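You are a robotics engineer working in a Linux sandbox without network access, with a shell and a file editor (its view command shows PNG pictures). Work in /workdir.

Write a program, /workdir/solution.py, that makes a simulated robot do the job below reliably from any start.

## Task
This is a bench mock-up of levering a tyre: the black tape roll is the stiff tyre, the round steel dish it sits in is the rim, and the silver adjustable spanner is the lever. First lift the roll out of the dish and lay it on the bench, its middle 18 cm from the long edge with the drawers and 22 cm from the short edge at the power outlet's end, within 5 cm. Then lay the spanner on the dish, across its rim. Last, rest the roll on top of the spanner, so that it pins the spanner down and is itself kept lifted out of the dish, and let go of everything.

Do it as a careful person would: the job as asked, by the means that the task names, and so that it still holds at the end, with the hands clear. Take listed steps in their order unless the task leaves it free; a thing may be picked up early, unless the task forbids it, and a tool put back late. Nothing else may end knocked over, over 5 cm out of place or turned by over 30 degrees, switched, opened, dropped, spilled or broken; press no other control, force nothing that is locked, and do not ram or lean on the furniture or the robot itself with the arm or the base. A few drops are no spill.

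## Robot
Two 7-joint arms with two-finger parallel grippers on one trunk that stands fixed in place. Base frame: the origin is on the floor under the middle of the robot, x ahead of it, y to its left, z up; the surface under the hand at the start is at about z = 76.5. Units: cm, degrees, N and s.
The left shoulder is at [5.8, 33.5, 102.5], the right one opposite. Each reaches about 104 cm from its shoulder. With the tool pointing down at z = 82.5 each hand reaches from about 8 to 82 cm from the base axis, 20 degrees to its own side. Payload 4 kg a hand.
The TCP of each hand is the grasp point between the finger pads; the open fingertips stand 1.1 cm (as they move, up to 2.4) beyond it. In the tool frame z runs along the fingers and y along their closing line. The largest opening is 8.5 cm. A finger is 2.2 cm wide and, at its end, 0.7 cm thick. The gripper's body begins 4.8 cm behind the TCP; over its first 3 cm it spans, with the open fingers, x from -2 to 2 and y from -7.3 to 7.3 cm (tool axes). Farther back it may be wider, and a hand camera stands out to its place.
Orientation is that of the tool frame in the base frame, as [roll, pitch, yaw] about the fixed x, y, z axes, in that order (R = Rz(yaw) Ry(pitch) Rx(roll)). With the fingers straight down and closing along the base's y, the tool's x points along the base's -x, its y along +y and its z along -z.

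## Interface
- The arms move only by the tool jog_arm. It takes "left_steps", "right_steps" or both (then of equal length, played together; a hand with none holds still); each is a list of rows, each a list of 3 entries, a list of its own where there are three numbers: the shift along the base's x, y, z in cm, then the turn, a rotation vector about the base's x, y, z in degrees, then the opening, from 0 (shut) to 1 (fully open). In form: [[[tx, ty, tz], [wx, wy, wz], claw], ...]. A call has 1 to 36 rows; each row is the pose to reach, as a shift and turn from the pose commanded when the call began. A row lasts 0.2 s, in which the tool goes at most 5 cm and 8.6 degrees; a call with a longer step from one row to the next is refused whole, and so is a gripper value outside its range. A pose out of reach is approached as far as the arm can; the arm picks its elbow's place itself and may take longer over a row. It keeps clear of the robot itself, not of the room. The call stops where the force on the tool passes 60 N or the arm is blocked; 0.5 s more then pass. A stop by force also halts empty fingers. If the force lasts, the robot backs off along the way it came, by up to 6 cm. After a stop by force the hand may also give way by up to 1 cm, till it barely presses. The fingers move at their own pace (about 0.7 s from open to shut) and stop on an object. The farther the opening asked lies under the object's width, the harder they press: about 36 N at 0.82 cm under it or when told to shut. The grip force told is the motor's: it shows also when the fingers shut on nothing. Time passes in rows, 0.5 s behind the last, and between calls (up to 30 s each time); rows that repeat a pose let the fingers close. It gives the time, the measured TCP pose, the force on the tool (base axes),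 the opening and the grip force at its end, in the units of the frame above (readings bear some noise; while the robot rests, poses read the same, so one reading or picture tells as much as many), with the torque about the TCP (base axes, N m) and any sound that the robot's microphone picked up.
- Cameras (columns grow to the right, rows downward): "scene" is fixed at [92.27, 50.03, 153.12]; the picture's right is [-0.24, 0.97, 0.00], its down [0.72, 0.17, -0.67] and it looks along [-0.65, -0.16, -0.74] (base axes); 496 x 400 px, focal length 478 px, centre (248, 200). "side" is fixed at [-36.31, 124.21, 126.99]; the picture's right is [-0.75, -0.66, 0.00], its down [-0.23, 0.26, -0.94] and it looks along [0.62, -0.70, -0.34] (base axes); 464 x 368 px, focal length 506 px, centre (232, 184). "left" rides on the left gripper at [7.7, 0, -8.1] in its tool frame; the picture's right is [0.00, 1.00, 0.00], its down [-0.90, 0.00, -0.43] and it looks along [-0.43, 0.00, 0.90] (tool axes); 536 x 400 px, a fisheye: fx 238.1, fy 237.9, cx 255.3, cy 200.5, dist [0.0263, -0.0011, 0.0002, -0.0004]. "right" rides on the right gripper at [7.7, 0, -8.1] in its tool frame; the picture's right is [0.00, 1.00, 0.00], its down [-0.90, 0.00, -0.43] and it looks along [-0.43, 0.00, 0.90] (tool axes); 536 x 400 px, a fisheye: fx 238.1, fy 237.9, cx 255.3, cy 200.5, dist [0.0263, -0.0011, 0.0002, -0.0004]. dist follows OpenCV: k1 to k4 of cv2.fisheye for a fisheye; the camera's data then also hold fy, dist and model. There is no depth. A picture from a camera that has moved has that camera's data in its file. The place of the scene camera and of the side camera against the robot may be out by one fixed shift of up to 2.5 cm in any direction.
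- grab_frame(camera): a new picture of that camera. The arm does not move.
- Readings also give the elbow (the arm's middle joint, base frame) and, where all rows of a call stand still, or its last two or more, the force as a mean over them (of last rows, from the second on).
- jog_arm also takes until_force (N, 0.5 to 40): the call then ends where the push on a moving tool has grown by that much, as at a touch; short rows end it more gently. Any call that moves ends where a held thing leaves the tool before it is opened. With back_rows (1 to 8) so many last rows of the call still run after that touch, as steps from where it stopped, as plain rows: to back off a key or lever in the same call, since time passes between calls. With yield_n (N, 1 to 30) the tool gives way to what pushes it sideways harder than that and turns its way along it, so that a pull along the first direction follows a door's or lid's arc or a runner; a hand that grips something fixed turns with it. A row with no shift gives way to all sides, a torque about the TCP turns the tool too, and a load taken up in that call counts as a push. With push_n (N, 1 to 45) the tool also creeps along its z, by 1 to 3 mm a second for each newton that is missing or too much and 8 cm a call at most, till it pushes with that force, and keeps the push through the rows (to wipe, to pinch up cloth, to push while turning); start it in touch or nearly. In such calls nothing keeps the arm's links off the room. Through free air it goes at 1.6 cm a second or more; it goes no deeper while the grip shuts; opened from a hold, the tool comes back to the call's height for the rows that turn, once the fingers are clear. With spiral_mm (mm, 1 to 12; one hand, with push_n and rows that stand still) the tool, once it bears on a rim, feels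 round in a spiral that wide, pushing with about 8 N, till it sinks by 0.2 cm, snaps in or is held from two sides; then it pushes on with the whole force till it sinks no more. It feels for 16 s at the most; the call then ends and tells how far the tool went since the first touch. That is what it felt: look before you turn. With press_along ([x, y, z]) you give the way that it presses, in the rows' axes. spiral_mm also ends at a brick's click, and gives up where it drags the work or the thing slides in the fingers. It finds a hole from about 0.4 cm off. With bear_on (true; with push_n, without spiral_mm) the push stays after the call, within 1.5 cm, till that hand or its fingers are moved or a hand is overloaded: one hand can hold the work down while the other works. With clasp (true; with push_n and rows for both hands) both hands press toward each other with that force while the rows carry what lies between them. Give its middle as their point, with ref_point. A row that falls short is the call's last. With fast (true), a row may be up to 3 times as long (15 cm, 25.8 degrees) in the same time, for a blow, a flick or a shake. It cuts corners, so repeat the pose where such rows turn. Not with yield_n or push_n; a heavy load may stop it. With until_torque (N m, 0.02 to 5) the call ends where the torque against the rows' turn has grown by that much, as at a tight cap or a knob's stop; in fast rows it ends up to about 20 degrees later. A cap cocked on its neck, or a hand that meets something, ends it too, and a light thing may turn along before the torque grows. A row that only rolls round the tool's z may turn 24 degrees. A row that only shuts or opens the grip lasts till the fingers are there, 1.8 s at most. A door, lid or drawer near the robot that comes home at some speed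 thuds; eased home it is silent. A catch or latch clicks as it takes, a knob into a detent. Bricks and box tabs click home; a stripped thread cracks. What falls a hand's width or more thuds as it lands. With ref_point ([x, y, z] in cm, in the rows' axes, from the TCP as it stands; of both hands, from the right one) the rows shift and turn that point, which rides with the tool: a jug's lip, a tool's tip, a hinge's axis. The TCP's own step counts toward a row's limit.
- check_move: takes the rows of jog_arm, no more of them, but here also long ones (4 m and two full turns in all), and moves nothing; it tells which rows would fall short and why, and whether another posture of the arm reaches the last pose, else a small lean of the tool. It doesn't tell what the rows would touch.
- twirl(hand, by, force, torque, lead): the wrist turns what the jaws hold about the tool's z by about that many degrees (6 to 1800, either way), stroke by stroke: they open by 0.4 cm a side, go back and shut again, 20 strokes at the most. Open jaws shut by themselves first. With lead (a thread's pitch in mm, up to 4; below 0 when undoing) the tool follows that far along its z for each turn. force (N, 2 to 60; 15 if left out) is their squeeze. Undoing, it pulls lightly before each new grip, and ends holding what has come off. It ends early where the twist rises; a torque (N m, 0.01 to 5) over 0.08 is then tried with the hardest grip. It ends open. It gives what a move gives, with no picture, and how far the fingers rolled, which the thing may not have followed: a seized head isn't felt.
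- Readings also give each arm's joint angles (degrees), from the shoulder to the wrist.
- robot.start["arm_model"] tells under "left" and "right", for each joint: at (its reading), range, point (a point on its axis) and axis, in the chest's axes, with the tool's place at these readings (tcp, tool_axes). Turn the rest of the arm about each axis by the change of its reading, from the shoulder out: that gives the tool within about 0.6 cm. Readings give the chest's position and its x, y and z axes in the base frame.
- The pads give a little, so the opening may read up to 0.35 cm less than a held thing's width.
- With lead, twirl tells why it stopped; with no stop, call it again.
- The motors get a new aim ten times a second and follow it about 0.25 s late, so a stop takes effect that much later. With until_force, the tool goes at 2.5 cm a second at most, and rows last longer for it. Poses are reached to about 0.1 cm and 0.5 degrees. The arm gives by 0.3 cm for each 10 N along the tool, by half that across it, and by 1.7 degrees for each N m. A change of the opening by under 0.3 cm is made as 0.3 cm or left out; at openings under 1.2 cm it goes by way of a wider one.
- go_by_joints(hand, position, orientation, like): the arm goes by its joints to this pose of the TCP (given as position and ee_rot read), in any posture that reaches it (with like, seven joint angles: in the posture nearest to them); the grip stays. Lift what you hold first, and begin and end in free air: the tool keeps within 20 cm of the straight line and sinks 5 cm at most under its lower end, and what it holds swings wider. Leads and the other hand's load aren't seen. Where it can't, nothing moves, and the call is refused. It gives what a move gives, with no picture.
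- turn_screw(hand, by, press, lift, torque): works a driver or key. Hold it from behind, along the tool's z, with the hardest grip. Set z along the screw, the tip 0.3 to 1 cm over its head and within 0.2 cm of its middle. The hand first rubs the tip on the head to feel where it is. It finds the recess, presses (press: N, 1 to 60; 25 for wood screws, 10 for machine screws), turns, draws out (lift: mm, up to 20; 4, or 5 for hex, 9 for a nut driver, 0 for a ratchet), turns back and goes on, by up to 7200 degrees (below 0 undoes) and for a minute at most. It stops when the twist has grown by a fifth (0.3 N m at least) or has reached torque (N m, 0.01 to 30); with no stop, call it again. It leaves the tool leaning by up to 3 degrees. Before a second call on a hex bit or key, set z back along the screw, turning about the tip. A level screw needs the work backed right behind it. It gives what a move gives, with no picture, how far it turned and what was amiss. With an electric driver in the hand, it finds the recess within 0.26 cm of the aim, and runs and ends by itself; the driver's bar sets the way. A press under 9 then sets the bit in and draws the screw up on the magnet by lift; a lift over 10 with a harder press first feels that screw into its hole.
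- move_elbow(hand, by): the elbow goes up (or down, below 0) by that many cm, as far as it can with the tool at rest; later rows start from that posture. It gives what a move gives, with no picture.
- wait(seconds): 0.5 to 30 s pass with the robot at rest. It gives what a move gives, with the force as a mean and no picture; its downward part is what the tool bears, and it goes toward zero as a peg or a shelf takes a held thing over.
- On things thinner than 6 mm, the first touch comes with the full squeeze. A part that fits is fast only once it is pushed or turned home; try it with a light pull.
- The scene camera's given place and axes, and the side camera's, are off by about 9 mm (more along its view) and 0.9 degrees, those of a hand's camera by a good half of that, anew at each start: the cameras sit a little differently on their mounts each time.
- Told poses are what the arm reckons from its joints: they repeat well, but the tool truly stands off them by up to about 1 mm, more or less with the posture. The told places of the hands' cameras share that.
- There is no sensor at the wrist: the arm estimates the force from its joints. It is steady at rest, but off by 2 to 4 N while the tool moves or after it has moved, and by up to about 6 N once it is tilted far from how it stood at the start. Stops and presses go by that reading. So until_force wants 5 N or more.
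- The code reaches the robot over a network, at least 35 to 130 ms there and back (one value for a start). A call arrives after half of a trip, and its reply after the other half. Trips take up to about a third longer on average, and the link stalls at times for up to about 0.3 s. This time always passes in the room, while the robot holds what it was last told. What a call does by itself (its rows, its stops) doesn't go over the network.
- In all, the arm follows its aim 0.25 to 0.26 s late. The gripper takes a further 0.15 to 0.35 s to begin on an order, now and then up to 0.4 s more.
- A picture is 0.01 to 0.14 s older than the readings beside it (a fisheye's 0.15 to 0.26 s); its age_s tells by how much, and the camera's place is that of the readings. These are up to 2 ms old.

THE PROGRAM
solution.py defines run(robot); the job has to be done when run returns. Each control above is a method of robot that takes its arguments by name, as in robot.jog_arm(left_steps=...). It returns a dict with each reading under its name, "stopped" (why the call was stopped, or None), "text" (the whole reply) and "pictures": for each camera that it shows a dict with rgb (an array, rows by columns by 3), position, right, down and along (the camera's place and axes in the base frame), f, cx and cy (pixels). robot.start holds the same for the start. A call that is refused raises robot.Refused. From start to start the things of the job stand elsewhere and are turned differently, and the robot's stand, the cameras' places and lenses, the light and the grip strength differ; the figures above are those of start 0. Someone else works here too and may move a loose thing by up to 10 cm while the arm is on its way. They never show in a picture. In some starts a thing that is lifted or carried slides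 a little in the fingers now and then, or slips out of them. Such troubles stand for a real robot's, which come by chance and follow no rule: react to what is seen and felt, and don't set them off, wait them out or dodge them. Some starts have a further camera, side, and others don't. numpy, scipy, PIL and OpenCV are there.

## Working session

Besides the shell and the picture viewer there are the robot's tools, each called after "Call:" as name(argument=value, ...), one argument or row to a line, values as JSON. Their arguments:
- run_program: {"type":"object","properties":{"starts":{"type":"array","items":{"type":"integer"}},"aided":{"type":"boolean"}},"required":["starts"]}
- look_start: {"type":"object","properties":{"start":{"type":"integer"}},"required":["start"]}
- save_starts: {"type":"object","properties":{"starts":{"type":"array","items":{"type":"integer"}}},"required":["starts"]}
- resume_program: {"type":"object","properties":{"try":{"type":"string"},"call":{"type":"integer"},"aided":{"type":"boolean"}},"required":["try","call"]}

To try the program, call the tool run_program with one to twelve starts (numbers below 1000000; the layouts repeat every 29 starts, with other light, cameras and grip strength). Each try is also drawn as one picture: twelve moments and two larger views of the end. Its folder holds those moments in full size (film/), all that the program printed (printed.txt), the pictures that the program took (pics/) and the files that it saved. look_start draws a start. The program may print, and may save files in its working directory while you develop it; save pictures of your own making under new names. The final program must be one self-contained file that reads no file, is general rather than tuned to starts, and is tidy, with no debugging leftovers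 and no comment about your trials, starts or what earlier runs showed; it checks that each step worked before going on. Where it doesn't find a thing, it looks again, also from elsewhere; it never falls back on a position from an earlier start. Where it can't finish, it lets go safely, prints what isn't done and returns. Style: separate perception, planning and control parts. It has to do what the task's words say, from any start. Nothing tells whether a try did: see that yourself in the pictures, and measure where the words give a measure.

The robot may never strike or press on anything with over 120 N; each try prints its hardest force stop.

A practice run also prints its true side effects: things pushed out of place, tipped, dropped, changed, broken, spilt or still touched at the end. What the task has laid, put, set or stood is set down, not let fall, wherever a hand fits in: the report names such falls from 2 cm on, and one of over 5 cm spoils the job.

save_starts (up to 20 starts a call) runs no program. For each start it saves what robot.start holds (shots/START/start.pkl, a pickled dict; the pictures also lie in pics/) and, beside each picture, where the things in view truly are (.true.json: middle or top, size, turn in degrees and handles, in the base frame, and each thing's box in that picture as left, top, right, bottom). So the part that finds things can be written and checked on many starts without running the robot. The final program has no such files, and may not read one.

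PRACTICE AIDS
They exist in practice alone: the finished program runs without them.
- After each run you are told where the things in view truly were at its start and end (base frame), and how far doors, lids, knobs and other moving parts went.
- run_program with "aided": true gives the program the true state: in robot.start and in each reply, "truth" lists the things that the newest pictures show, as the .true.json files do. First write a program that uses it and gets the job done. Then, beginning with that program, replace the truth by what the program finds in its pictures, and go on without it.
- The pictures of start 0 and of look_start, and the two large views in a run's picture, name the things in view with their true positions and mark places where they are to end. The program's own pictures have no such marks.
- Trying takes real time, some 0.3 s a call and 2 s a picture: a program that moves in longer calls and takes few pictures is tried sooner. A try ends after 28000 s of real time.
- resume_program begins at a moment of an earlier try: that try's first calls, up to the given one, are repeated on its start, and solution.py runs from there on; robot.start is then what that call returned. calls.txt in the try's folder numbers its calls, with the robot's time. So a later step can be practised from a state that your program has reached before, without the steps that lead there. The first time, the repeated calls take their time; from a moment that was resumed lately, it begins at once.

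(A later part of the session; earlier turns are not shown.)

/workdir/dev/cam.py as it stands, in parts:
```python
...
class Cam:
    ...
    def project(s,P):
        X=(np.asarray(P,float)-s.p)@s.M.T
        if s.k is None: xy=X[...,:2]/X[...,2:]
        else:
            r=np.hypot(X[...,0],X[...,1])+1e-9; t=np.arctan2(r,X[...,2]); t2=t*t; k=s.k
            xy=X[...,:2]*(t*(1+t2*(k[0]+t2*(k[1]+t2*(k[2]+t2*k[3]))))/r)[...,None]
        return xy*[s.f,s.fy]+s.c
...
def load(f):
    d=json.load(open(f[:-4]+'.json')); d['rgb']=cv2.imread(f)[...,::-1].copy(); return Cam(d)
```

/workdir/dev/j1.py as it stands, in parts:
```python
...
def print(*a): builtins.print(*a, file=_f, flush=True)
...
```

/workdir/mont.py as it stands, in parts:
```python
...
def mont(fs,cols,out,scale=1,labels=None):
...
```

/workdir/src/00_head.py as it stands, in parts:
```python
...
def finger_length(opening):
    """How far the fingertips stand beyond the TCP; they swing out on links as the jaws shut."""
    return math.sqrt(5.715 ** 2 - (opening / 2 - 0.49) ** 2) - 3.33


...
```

```bash
cd /workdir && cat dev/j1.py dev/cam.py mont.py zoom.py; nproc; python3 -c "import cv2,numpy,scipy;print(cv2.__version__,numpy.__version__,scipy.__version__)"
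```

```text
import pickle
import builtins
_f = open('trace.txt', 'w')
def print(*a): builtins.print(*a, file=_f, flush=True)
def truth(r, name):
    for x in r.get('truth') or []:
        if x['name'] == name: return x
def run(robot):
    arm = Arm(robot, 'left'); other = Arm(robot, 'right'); pl = Planner(arm.shoulder)
    log = []; W = {}
    def note(r):
        for n in ['gaffer tape roll', 'adjustable spanner', 'steel parts dish', 'workbench front']:
            if truth(r, n): W[n] = truth(r, n)
    note(robot.start)
    roll = lambda: Ring(np.array(W['gaffer tape roll']['centre']) + 1.2 * UP, UP)
    dish = lambda: Ring(np.array(W['steel parts dish']['centre']) + 2.1 * UP, UP)
    span = lambda: Spanner(np.array(W['adjustable spanner']['centre']) - 0.8 * UP, W['adjustable spanner']['yaw'])
    def look(tag, cam='left'):
        r = robot.grab_frame(camera=cam); note(r)
        log.append(dict(tag=tag, pic=r['pictures'][cam], truth=dict(W), opening=arm.opening, pose=(arm.pose.at, arm.pose.axes)))
        p = arm.pose; s = W['adjustable spanner']; t = W['gaffer tape roll']
        print(tag, 't%.0f' % arm.reading['time_s'], p.at, 'y%.1f t%.1f' % (p.yaw, p.tilt), 'w', arm.opening, 'q', [round(q) for q in arm.reading['left_joint angles']], 'R', t['centre'], t['tilt'], 'S', s['centre'], s['yaw'], s['tilt'], 'D', W['steel parts dish']['centre'])
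    try:
        other.travel(Pose(np.array([40., -52, 108]), -29, 0)); print(other.reading['right_joint angles'])
        d = dish().top; o = pl.outward(d)
        for k, (dist, turn, slant) in enumerate([(32, 0, 0), (20, 60, 0), (20, -60, 0), (20, 0, -20)]):
            arm.travel(pl.view(d, dist, o + turn, slant)); look('cal%d' % k)
        by = W['workbench front']['yaw']; u = heading(by + 90); v = heading(by + 180)
        b = at_height(W['workbench front']['top'], BENCH_Z)
        goal = b + 5 * u - 48 * v
        for k, back in enumerate([18, 34]):
            arm.travel(pl.view(at_height(d, BENCH_Z) - back * v - 8 * u, 42)); look('bench%d' % k)
        def take_roll(dest):
            for k in range(3):
                arm.set_opening(8.5)
                g, spoke = pl.roll_grip(roll(), dish(), dest)
                arm.travel(pl.view(roll().top, 20, g.yaw)); look('rollview')
                g, spoke = pl.roll_grip(roll(), dish(), dest); before = roll().top
                inside = level_gap(roll().top, dish().top) < 1.5
                arm.set_opening(2.7 if inside else 4.0)
                arm.travel(g.raised(4.0)); look('rollpre')
                if level_gap(before, roll().top) < 0.2: break
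            if inside:
                arm.move(g.raised(1.5), step=0.5, touch=10)
                end = g.shifted((dish().top - roll().top) * [1, 1, 0] - DISH_SLACK * spoke)
                print(arm.move(end.raised(0.7), step=0.2, touch=10), arm.move(end, step=0.2, touch=10))
            else: print(arm.move(g, step=0.5, touch=10))
            arm.set_opening(0); look('rollgrip')
        take_roll(goal)
        arm.move(arm.pose.raised(4.0), step=0.8); look('rolllift')
        down = pl.set_down(arm.pose, roll().top, goal + 2.4 * UP, pl.yaws_near(pl.outward(goal)), 5, 'goal')
        arm.move(down.raised(5.4), step=1.5); arm.move(down.raised(1.0), step=1); look('rollhover')
        print(arm.move(down.raised(-1), step=0.12, touch=5)); look('rolldown')
        arm.set_opening(3.6); arm.move(arm.pose.raised(5), step=1); arm.set_opening(8.5)
        arm.travel(pl.view(goal, 23)); look('rolllaid')
        for k in range(3):
            g = pl.spanner_grip(span(), dish())
            arm.travel(pl.view(span().foot, 25, g.yaw)); look('spanview')
            g = pl.spanner_grip(span(), dish()); before = span().foot
            print('grip', g, span().coordinates(g.at), wrap(2 * (g.yaw - span().yaw)) / 2)
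            arm.travel(g.raised(4.0)); look('spanpre')
            if level_gap(before, span().foot) < 0.2: break
        arm.set_opening(5.5)
        print(arm.move(g, step=0.5, touch=10)); look('spanin')
        arm.set_opening(0); look('spangrip')
        arm.move(arm.pose.raised(5.5), step=0.8); look('spanlift')
        down = pl.set_down(arm.pose, span().point(SPANNER_SEAT), dish().top, pl.yaws_near(pl.outward(d)), 3, 'dish')
        arm.move(down.raised(1.5), step=1.5); look('spanhover')
        down = pl.set_down(arm.pose, span().point(SPANNER_SEAT), dish().top, [arm.pose.yaw], 0, 'dish')
        arm.move(down.raised(1.0), step=0.5)
        print(arm.move(down.raised(-1), step=0.12, touch=5)); look('spandown')
        arm.set_opening(5); arm.move(arm.pose.raised(5), step=1); arm.set_opening(8.5)
        arm.travel(pl.view(dish().top, 22)); look('spanlaid')
        take_roll(dish().top + 2 * UP)
        arm.move(arm.pose.raised(6.8), step=0.8); look('rolllift')
        sy = span().yaw + (0 if abs(wrap(span().yaw - pl.outward(d))) < 90 else 180)
        down = pl.set_down(arm.pose, roll().top, span().point(SPANNER_SEAT) + 3.7 * UP, pl.yaws_near(sy), 3, 'dish')
        arm.move(down.raised(1.3), step=1.5); look('stackhover')
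        print(arm.move(down.raised(-1), step=0.12, touch=5)); look('stackdown')
        arm.set_opening(3.6); look('stackopen'); arm.move(arm.pose.raised(5), step=1); arm.set_opening(8.5)
        arm.travel(pl.view(dish().top + 3 * UP, 22)); look('stacked')
        robot.wait(seconds=5); look('end'); look('end', 'scene')
        print('offset', span().coordinates(roll().top))
    except Setback as e:
        print('SETBACK', e, arm.reading['text']); look('fail')
    pickle.dump(log, open('log.pkl', 'wb'))
import numpy as np, cv2, json
class Cam:
    def __init__(s, d):
        s.d=d; s.rgb=np.asarray(d['rgb']); s.p=np.array(d['position'],float)
        M=np.array([d['right'],d['down'],d['along']],float); U,_,V=np.linalg.svd(M); s.M=U@V
        s.f=d['f']; s.fy=d.get('fy',s.f); s.c=np.array([d['cx'],d['cy']]); s.k=d.get('dist')
    def project(s,P):
        X=(np.asarray(P,float)-s.p)@s.M.T
        if s.k is None: xy=X[...,:2]/X[...,2:]
        else:
            r=np.hypot(X[...,0],X[...,1])+1e-9; t=np.arctan2(r,X[...,2]); t2=t*t; k=s.k
            xy=X[...,:2]*(t*(1+t2*(k[0]+t2*(k[1]+t2*(k[2]+t2*k[3]))))/r)[...,None]
        return xy*[s.f,s.fy]+s.c
    def plane(s,c,z,half,res,yaw=0):
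        g=np.arange(-half,half+1e-6,res); a=np.radians(yaw)
        U,V=np.meshgrid(g,-g)
        P=np.stack([c[0]+U*np.cos(a)-V*np.sin(a),c[1]+U*np.sin(a)+V*np.cos(a),np.full_like(U,z)],-1)
        uv=s.project(P).astype(np.float32)
        return cv2.remap(s.rgb,uv[...,0],uv[...,1],cv2.INTER_CUBIC)
def load(f):
    d=json.load(open(f[:-4]+'.json')); d['rgb']=cv2.imread(f)[...,::-1].copy(); return Cam(d)
import sys,cv2,numpy as np
def mont(fs,cols,out,scale=1,labels=None):
    ims=[cv2.imread(f) if isinstance(f,str) else f for f in fs]
    h=max(i.shape[0] for i in ims);w=max(i.shape[1] for i in ims)
    rows=(len(ims)+cols-1)//cols
    M=np.zeros((rows*h,cols*w,3),np.uint8)
    for k,i in enumerate(ims):
        i=i.copy()
        if i.ndim==2: i=cv2.cvtColor(i,cv2.COLOR_GRAY2BGR)
        cv2.putText(i,str(labels[k] if labels else k),(5,20),0,0.6,(0,255,255),2)
        M[k//cols*h:k//cols*h+i.shape[0],k%cols*w:k%cols*w+i.shape[1]]=i
    if scale!=1: M=cv2.resize(M,None,fx=scale,fy=scale,interpolation=cv2.INTER_AREA if scale<1 else cv2.INTER_CUBIC)
    cv2.imwrite(out,M)
import sys,glob,cv2,numpy as np
from mont import mont
# zoom.py run cam idx,idx.. [cols] [scale] [gain] [x0,y0,x1,y1]
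run,cam=sys.argv[1:3]; fs=sorted(glob.glob(glob.glob(f'runs/{run}*')[0]+f'/pics/*_{cam}.png'))
idx=range(len(fs)) if sys.argv[3]=='all' else [int(i) for i in sys.argv[3].split(',')]
cols=int(sys.argv[4]); sc=float(sys.argv[5]); gain=float(sys.argv[6])
b=[int(v) for v in sys.argv[7].split(',')] if len(sys.argv)>7 else [0,0,999,999]
ims=[cv2.resize(cv2.convertScaleAbs(cv2.imread(fs[i])[b[1]:b[3],b[0]:b[2]],alpha=gain),None,fx=sc,fy=sc,interpolation=cv2.INTER_CUBIC if sc>1 else cv2.INTER_AREA) for i in idx]
mont(ims,cols,'v/z.png',1,[f'{i}:'+fs[i].split('/')[-1][:3] for i in idx])
2
4.12.0 2.3.5 1.16.1
```

View /workdir/start0/pics/000_scene.png

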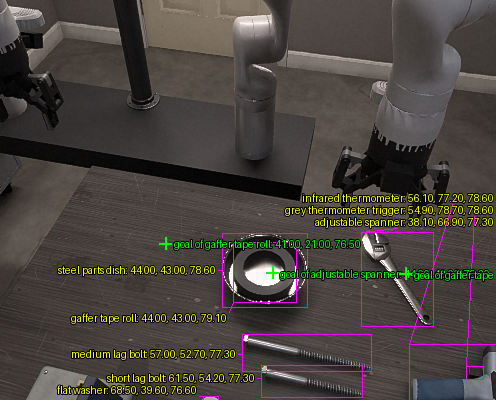

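```bash
cd /workdir && ls runs && python3 - <<'E'
import pickle,cv2,numpy as np
from mont import mont
L=pickle.load(open('runs/012_start9/log.pkl','rb'))
print([l['tag'] for l in L])
print({k:(v if k!='rgb' else v.shape) for k,v in L[0]['pic'].items()})
print(L[0]['truth'])
mont([l['pic']['rgb'][...,::-1].copy() for l in L[:16]],4,'v/a.png',0.75,[l['tag'] for l in L[:16]])
mont([l['pic']['rgb'][...,::-1].copy() for l in L[16:]],4,'v/b.png',0.75,[l['tag'] for l in L[16:]])
E
```

```text
003_start4
004_start0
005_start0
006_start0
007_start0
008_start17
008_start24
008_start3
008_start9
009_start24
009_start3
010_start3
011_start3
012_start12
012_start17
012_start20
012_start24
012_start37
012_start43
012_start52
012_start57
012_start7
012_start9
013_start0
014_start17
014_start24
['cal0', 'cal1', 'cal2', 'cal3', 'bench0', 'bench1', 'rollview', 'rollpre', 'rollgrip', 'rolllift', 'rollhover', 'rolldown', 'rolllaid', 'spanview', 'spanpre', 'spanview', 'spanpre', 'spanin', 'spangrip', 'spanlift', 'spanhover', 'spandown', 'spanlaid', 'rollview', 'rollpre', 'rollgrip', 'rolllift', 'stackhover', 'stackdown', 'stackopen', 'stacked', 'end', 'end']
{'position': array([ 44.39,  42.91, 112.72]), 'right': array([ 0.2412, -0.9705, -0.005 ]), 'down': array([-0.9658, -0.2405,  0.0967]), 'along': array([-0.0951, -0.0185, -0.9953]), 'f': 238.1, 'cx': 255.3, 'cy': 200.5, 'fy': 237.9, 'dist': array([ 0.0263, -0.0011,  0.0002, -0.0004]), 'model': 'fisheye', 'age_s': 0.193, 'rgb': (400, 536, 3)}
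{'gaffer tape roll': {'name': 'gaffer tape roll', 'centre': [44.0, 43.0, 79.1], 'size': [11.2, 11.2, 2.4], 'yaw': -90.0, 'tilt': 0, 'foot_top_z': [77.9, 80.3]}, 'adjustable spanner': {'name': 'adjustable spanner', 'centre': [26.3, 52.4, 77.3], 'size': [20.8, 5.6, 1.5], 'yaw': 81.0, 'tilt': 0, 'foot_top_z': [76.5, 78.0], 'handles': [[25.6, 48.7, 77.0]]}, 'steel parts dish': {'name': 'steel parts dish', 'centre': [44.0, 43.0, 78.6], 'size': [15.0, 14.6, 4.2], 'yaw': -90.0, 'tilt': 0, 'foot_top_z': [76.5, 80.7]}, 'workbench front': {'name': 'workbench front', 'top': [36.0, 69.0, 76.5], 'size': [124.0, 22.0], 'yaw': -90.0}}
```

View /workdir/v/a.png

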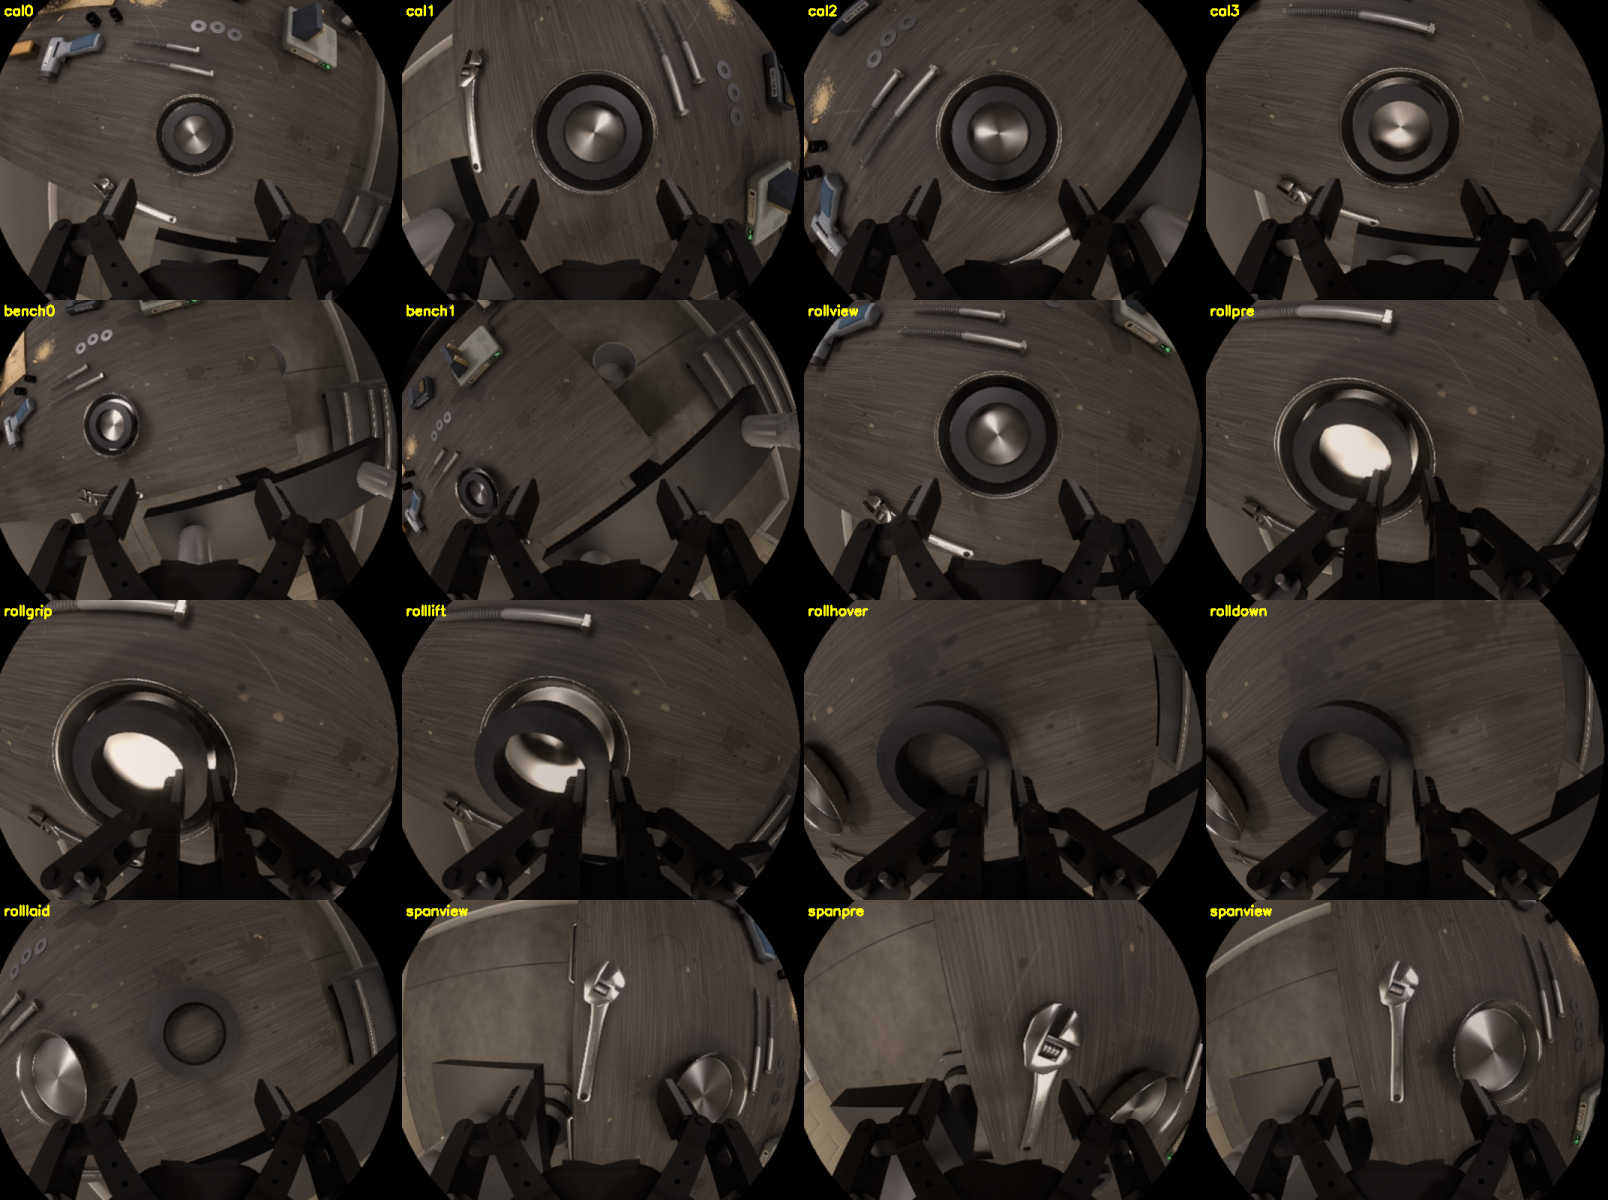

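View /workdir/v/b.png

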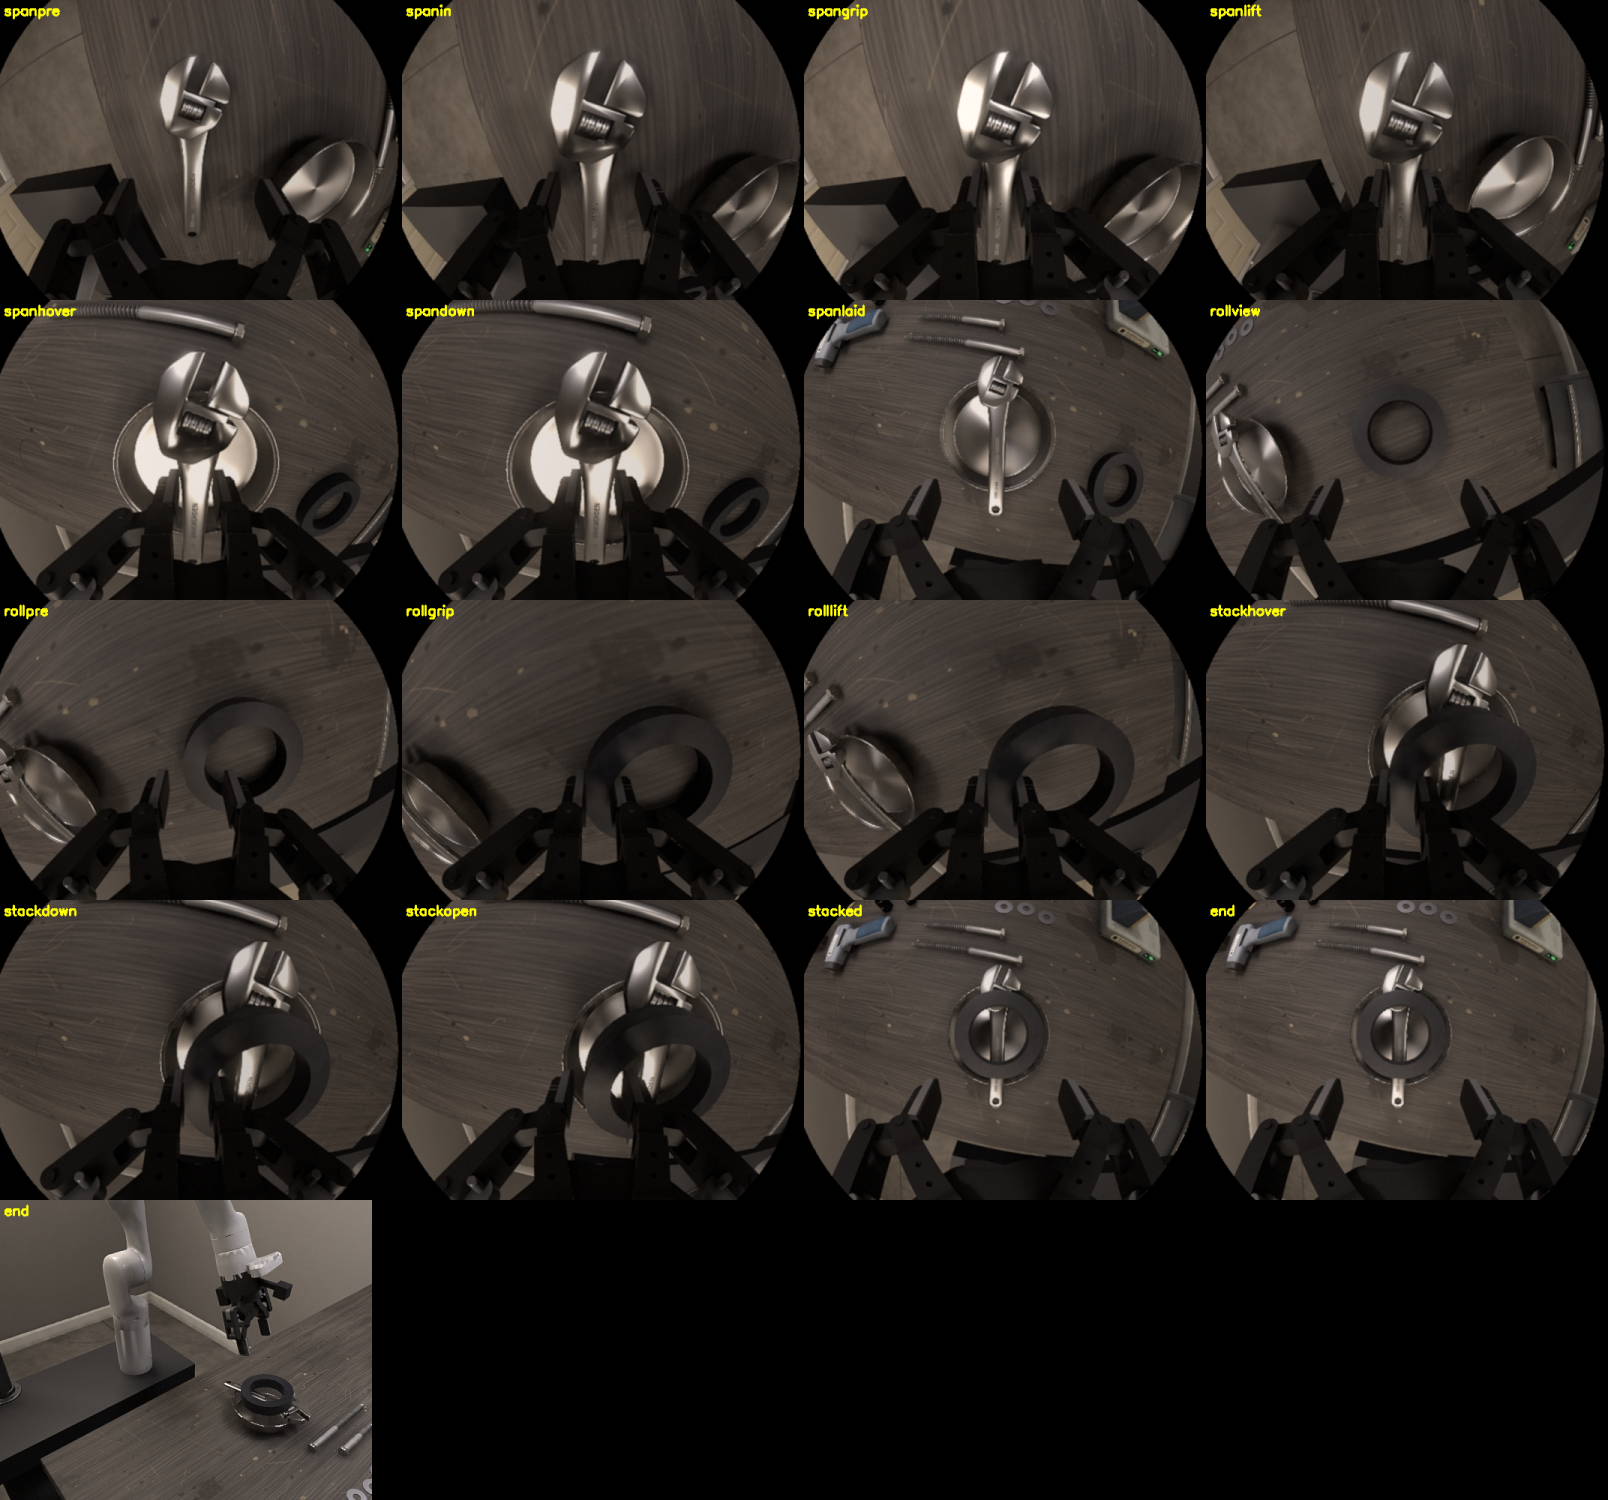

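```bash
cd /workdir && cat > dev/data.py <<'E'
import pickle,glob,os,numpy as np
def logs(pat='runs/01[12]_start*'):
    out={}
    for d in sorted(glob.glob('/workdir/'+pat)):
        if os.path.exists(d+'/log.pkl'): out[d.split('/')[-1]]=pickle.load(open(d+'/log.pkl','rb'))
    return out
E
python3 - <<'E'
import sys; sys.path[:0]=['/workdir','/workdir/dev']
import cv2,numpy as np
from mont import mont
from data import logs
LL=logs()
ims=[];lab=[]
for n,L in LL.items():
    for t in ['bench1']:
        l=[l for l in L if l['tag']==t][0]; im=l['pic']['rgb'][...,::-1].copy()
        ims.append(cv2.convertScaleAbs(im,alpha=1.5)); lab.append(n[9:]+t)
mont(ims,4,'v/a.png',0.9,lab)
E
```

```text
(no output)
```

View /workdir/v/a.png

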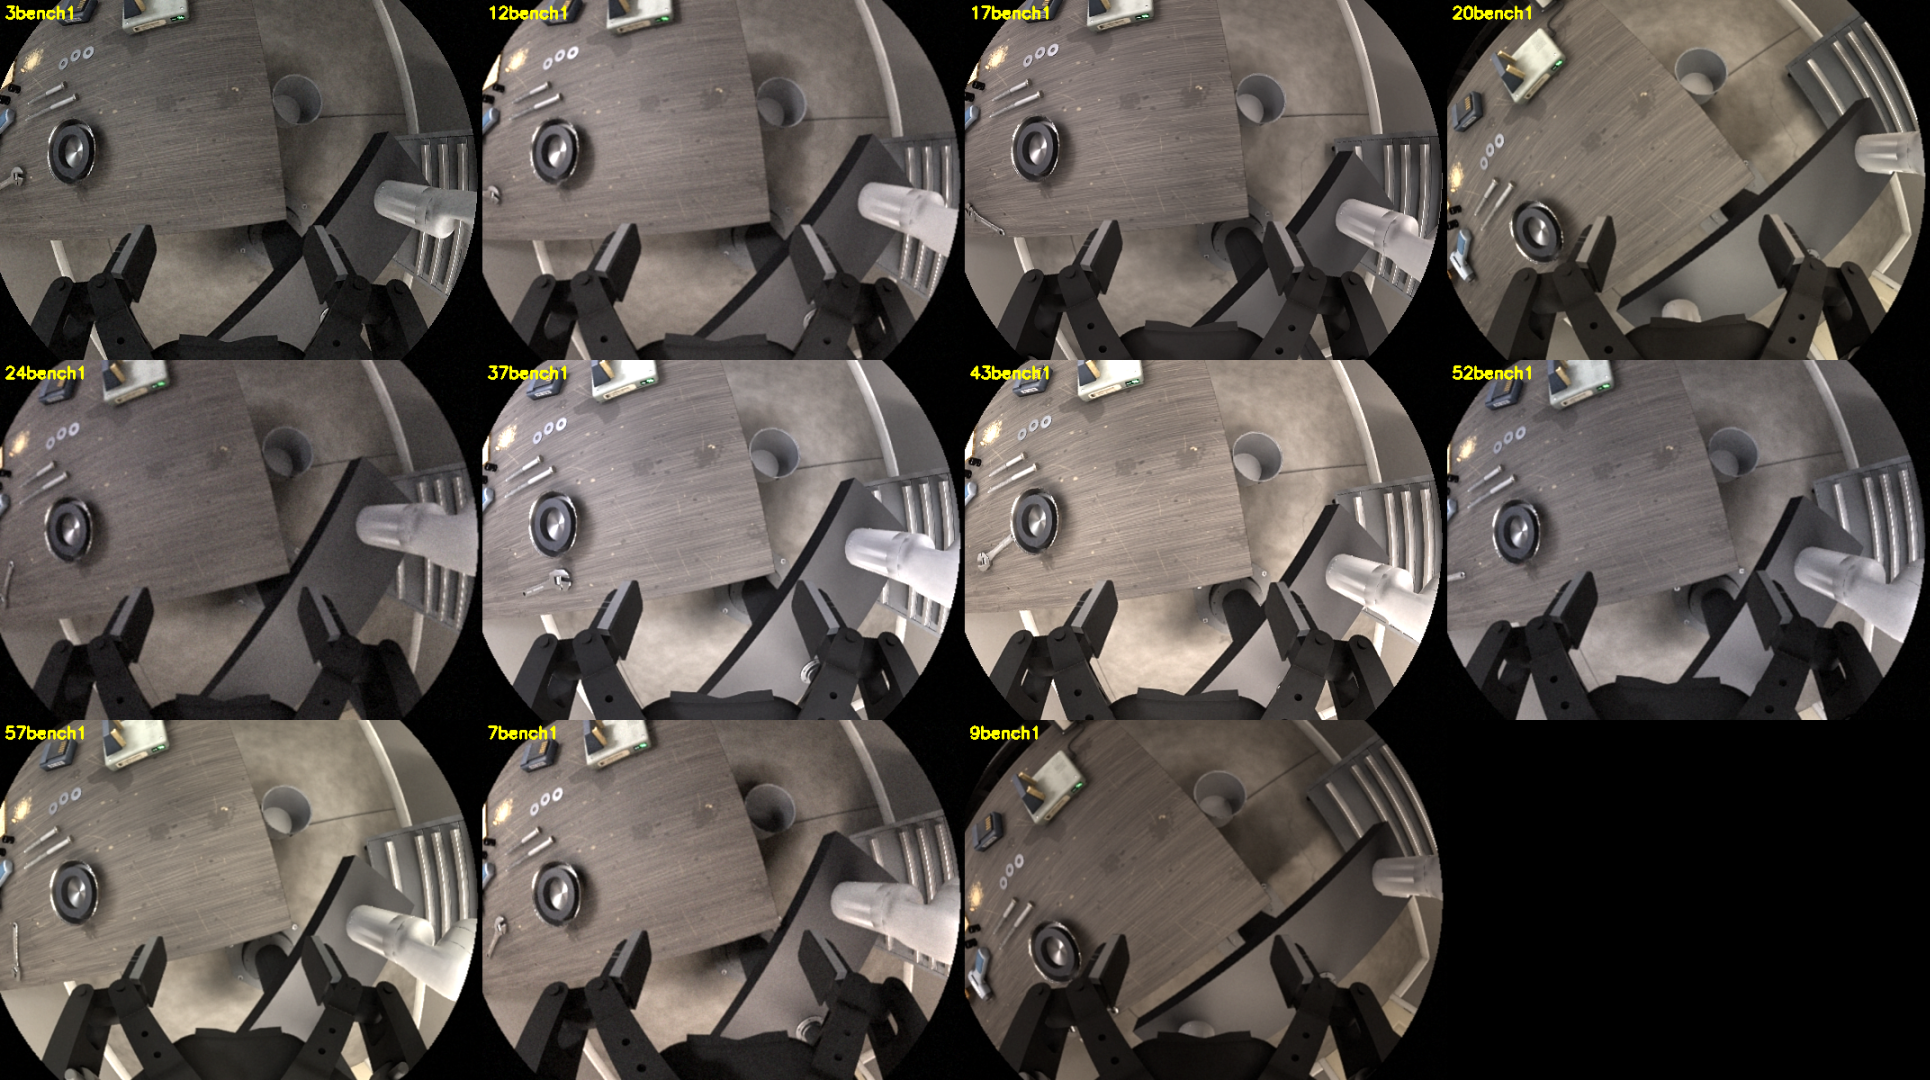

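```bash
cd /workdir && python3 - <<'E'
import sys; sys.path[:0]=['/workdir','/workdir/dev']
import cv2,numpy as np
from mont import mont
from data import logs
from cam import Cam
exec(open('src/00_head.py').read())
LL=logs()
def parts(opening):
    tip,half=finger_length(opening),opening/2
    out=[]
    for s in (-1,1):
        def box(*lv): return np.array([(sx*x,s*y,z) for x,y0,y1,z in lv for sx in(-1,1) for y in (y0,y1)])
        out.append(box((1.2,half-0.1,half+0.9,tip+0.1),(1.2,half-0.1,half+1.5,tip-3.8)))
        out.append(box((1.5,half+0.0,half+2.6,tip-3.6),(2.0,0.6,2.2,-7.5)))
        out.append(box((1.5,half+1,half+3.2,tip-3.8),(1.5,half+2.5,half+5.0,tip-8.0)))
    out.append(np.array([(x,y,z) for x in(-3,3.3) for y in (-4,4) for z in(-6.5,-9)]))
    return out
ims=[]
L=LL['012_start43']
for t in ['bench1','rollpre','rollgrip','spanin']:
    l=[l for l in L if l['tag']==t][0]; c=Cam(l['pic']); im=cv2.convertScaleAbs(l['pic']['rgb'][...,::-1].copy(),alpha=1.8)
    im=cv2.resize(im,None,fx=1.6,fy=1.6)
    at,ax=l['pose']
    for P in parts(l['opening']):
        uv=c.project(at+P@ax.T)*1.6
        cv2.polylines(im,[cv2.convexHull(uv.astype(np.int32))],True,(0,255,0),1)
    ims.append(im); print(l['opening'])
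mont(ims,2,'v/a.png')
E
```

```text
8.51
2.72
1.92
5.53
```

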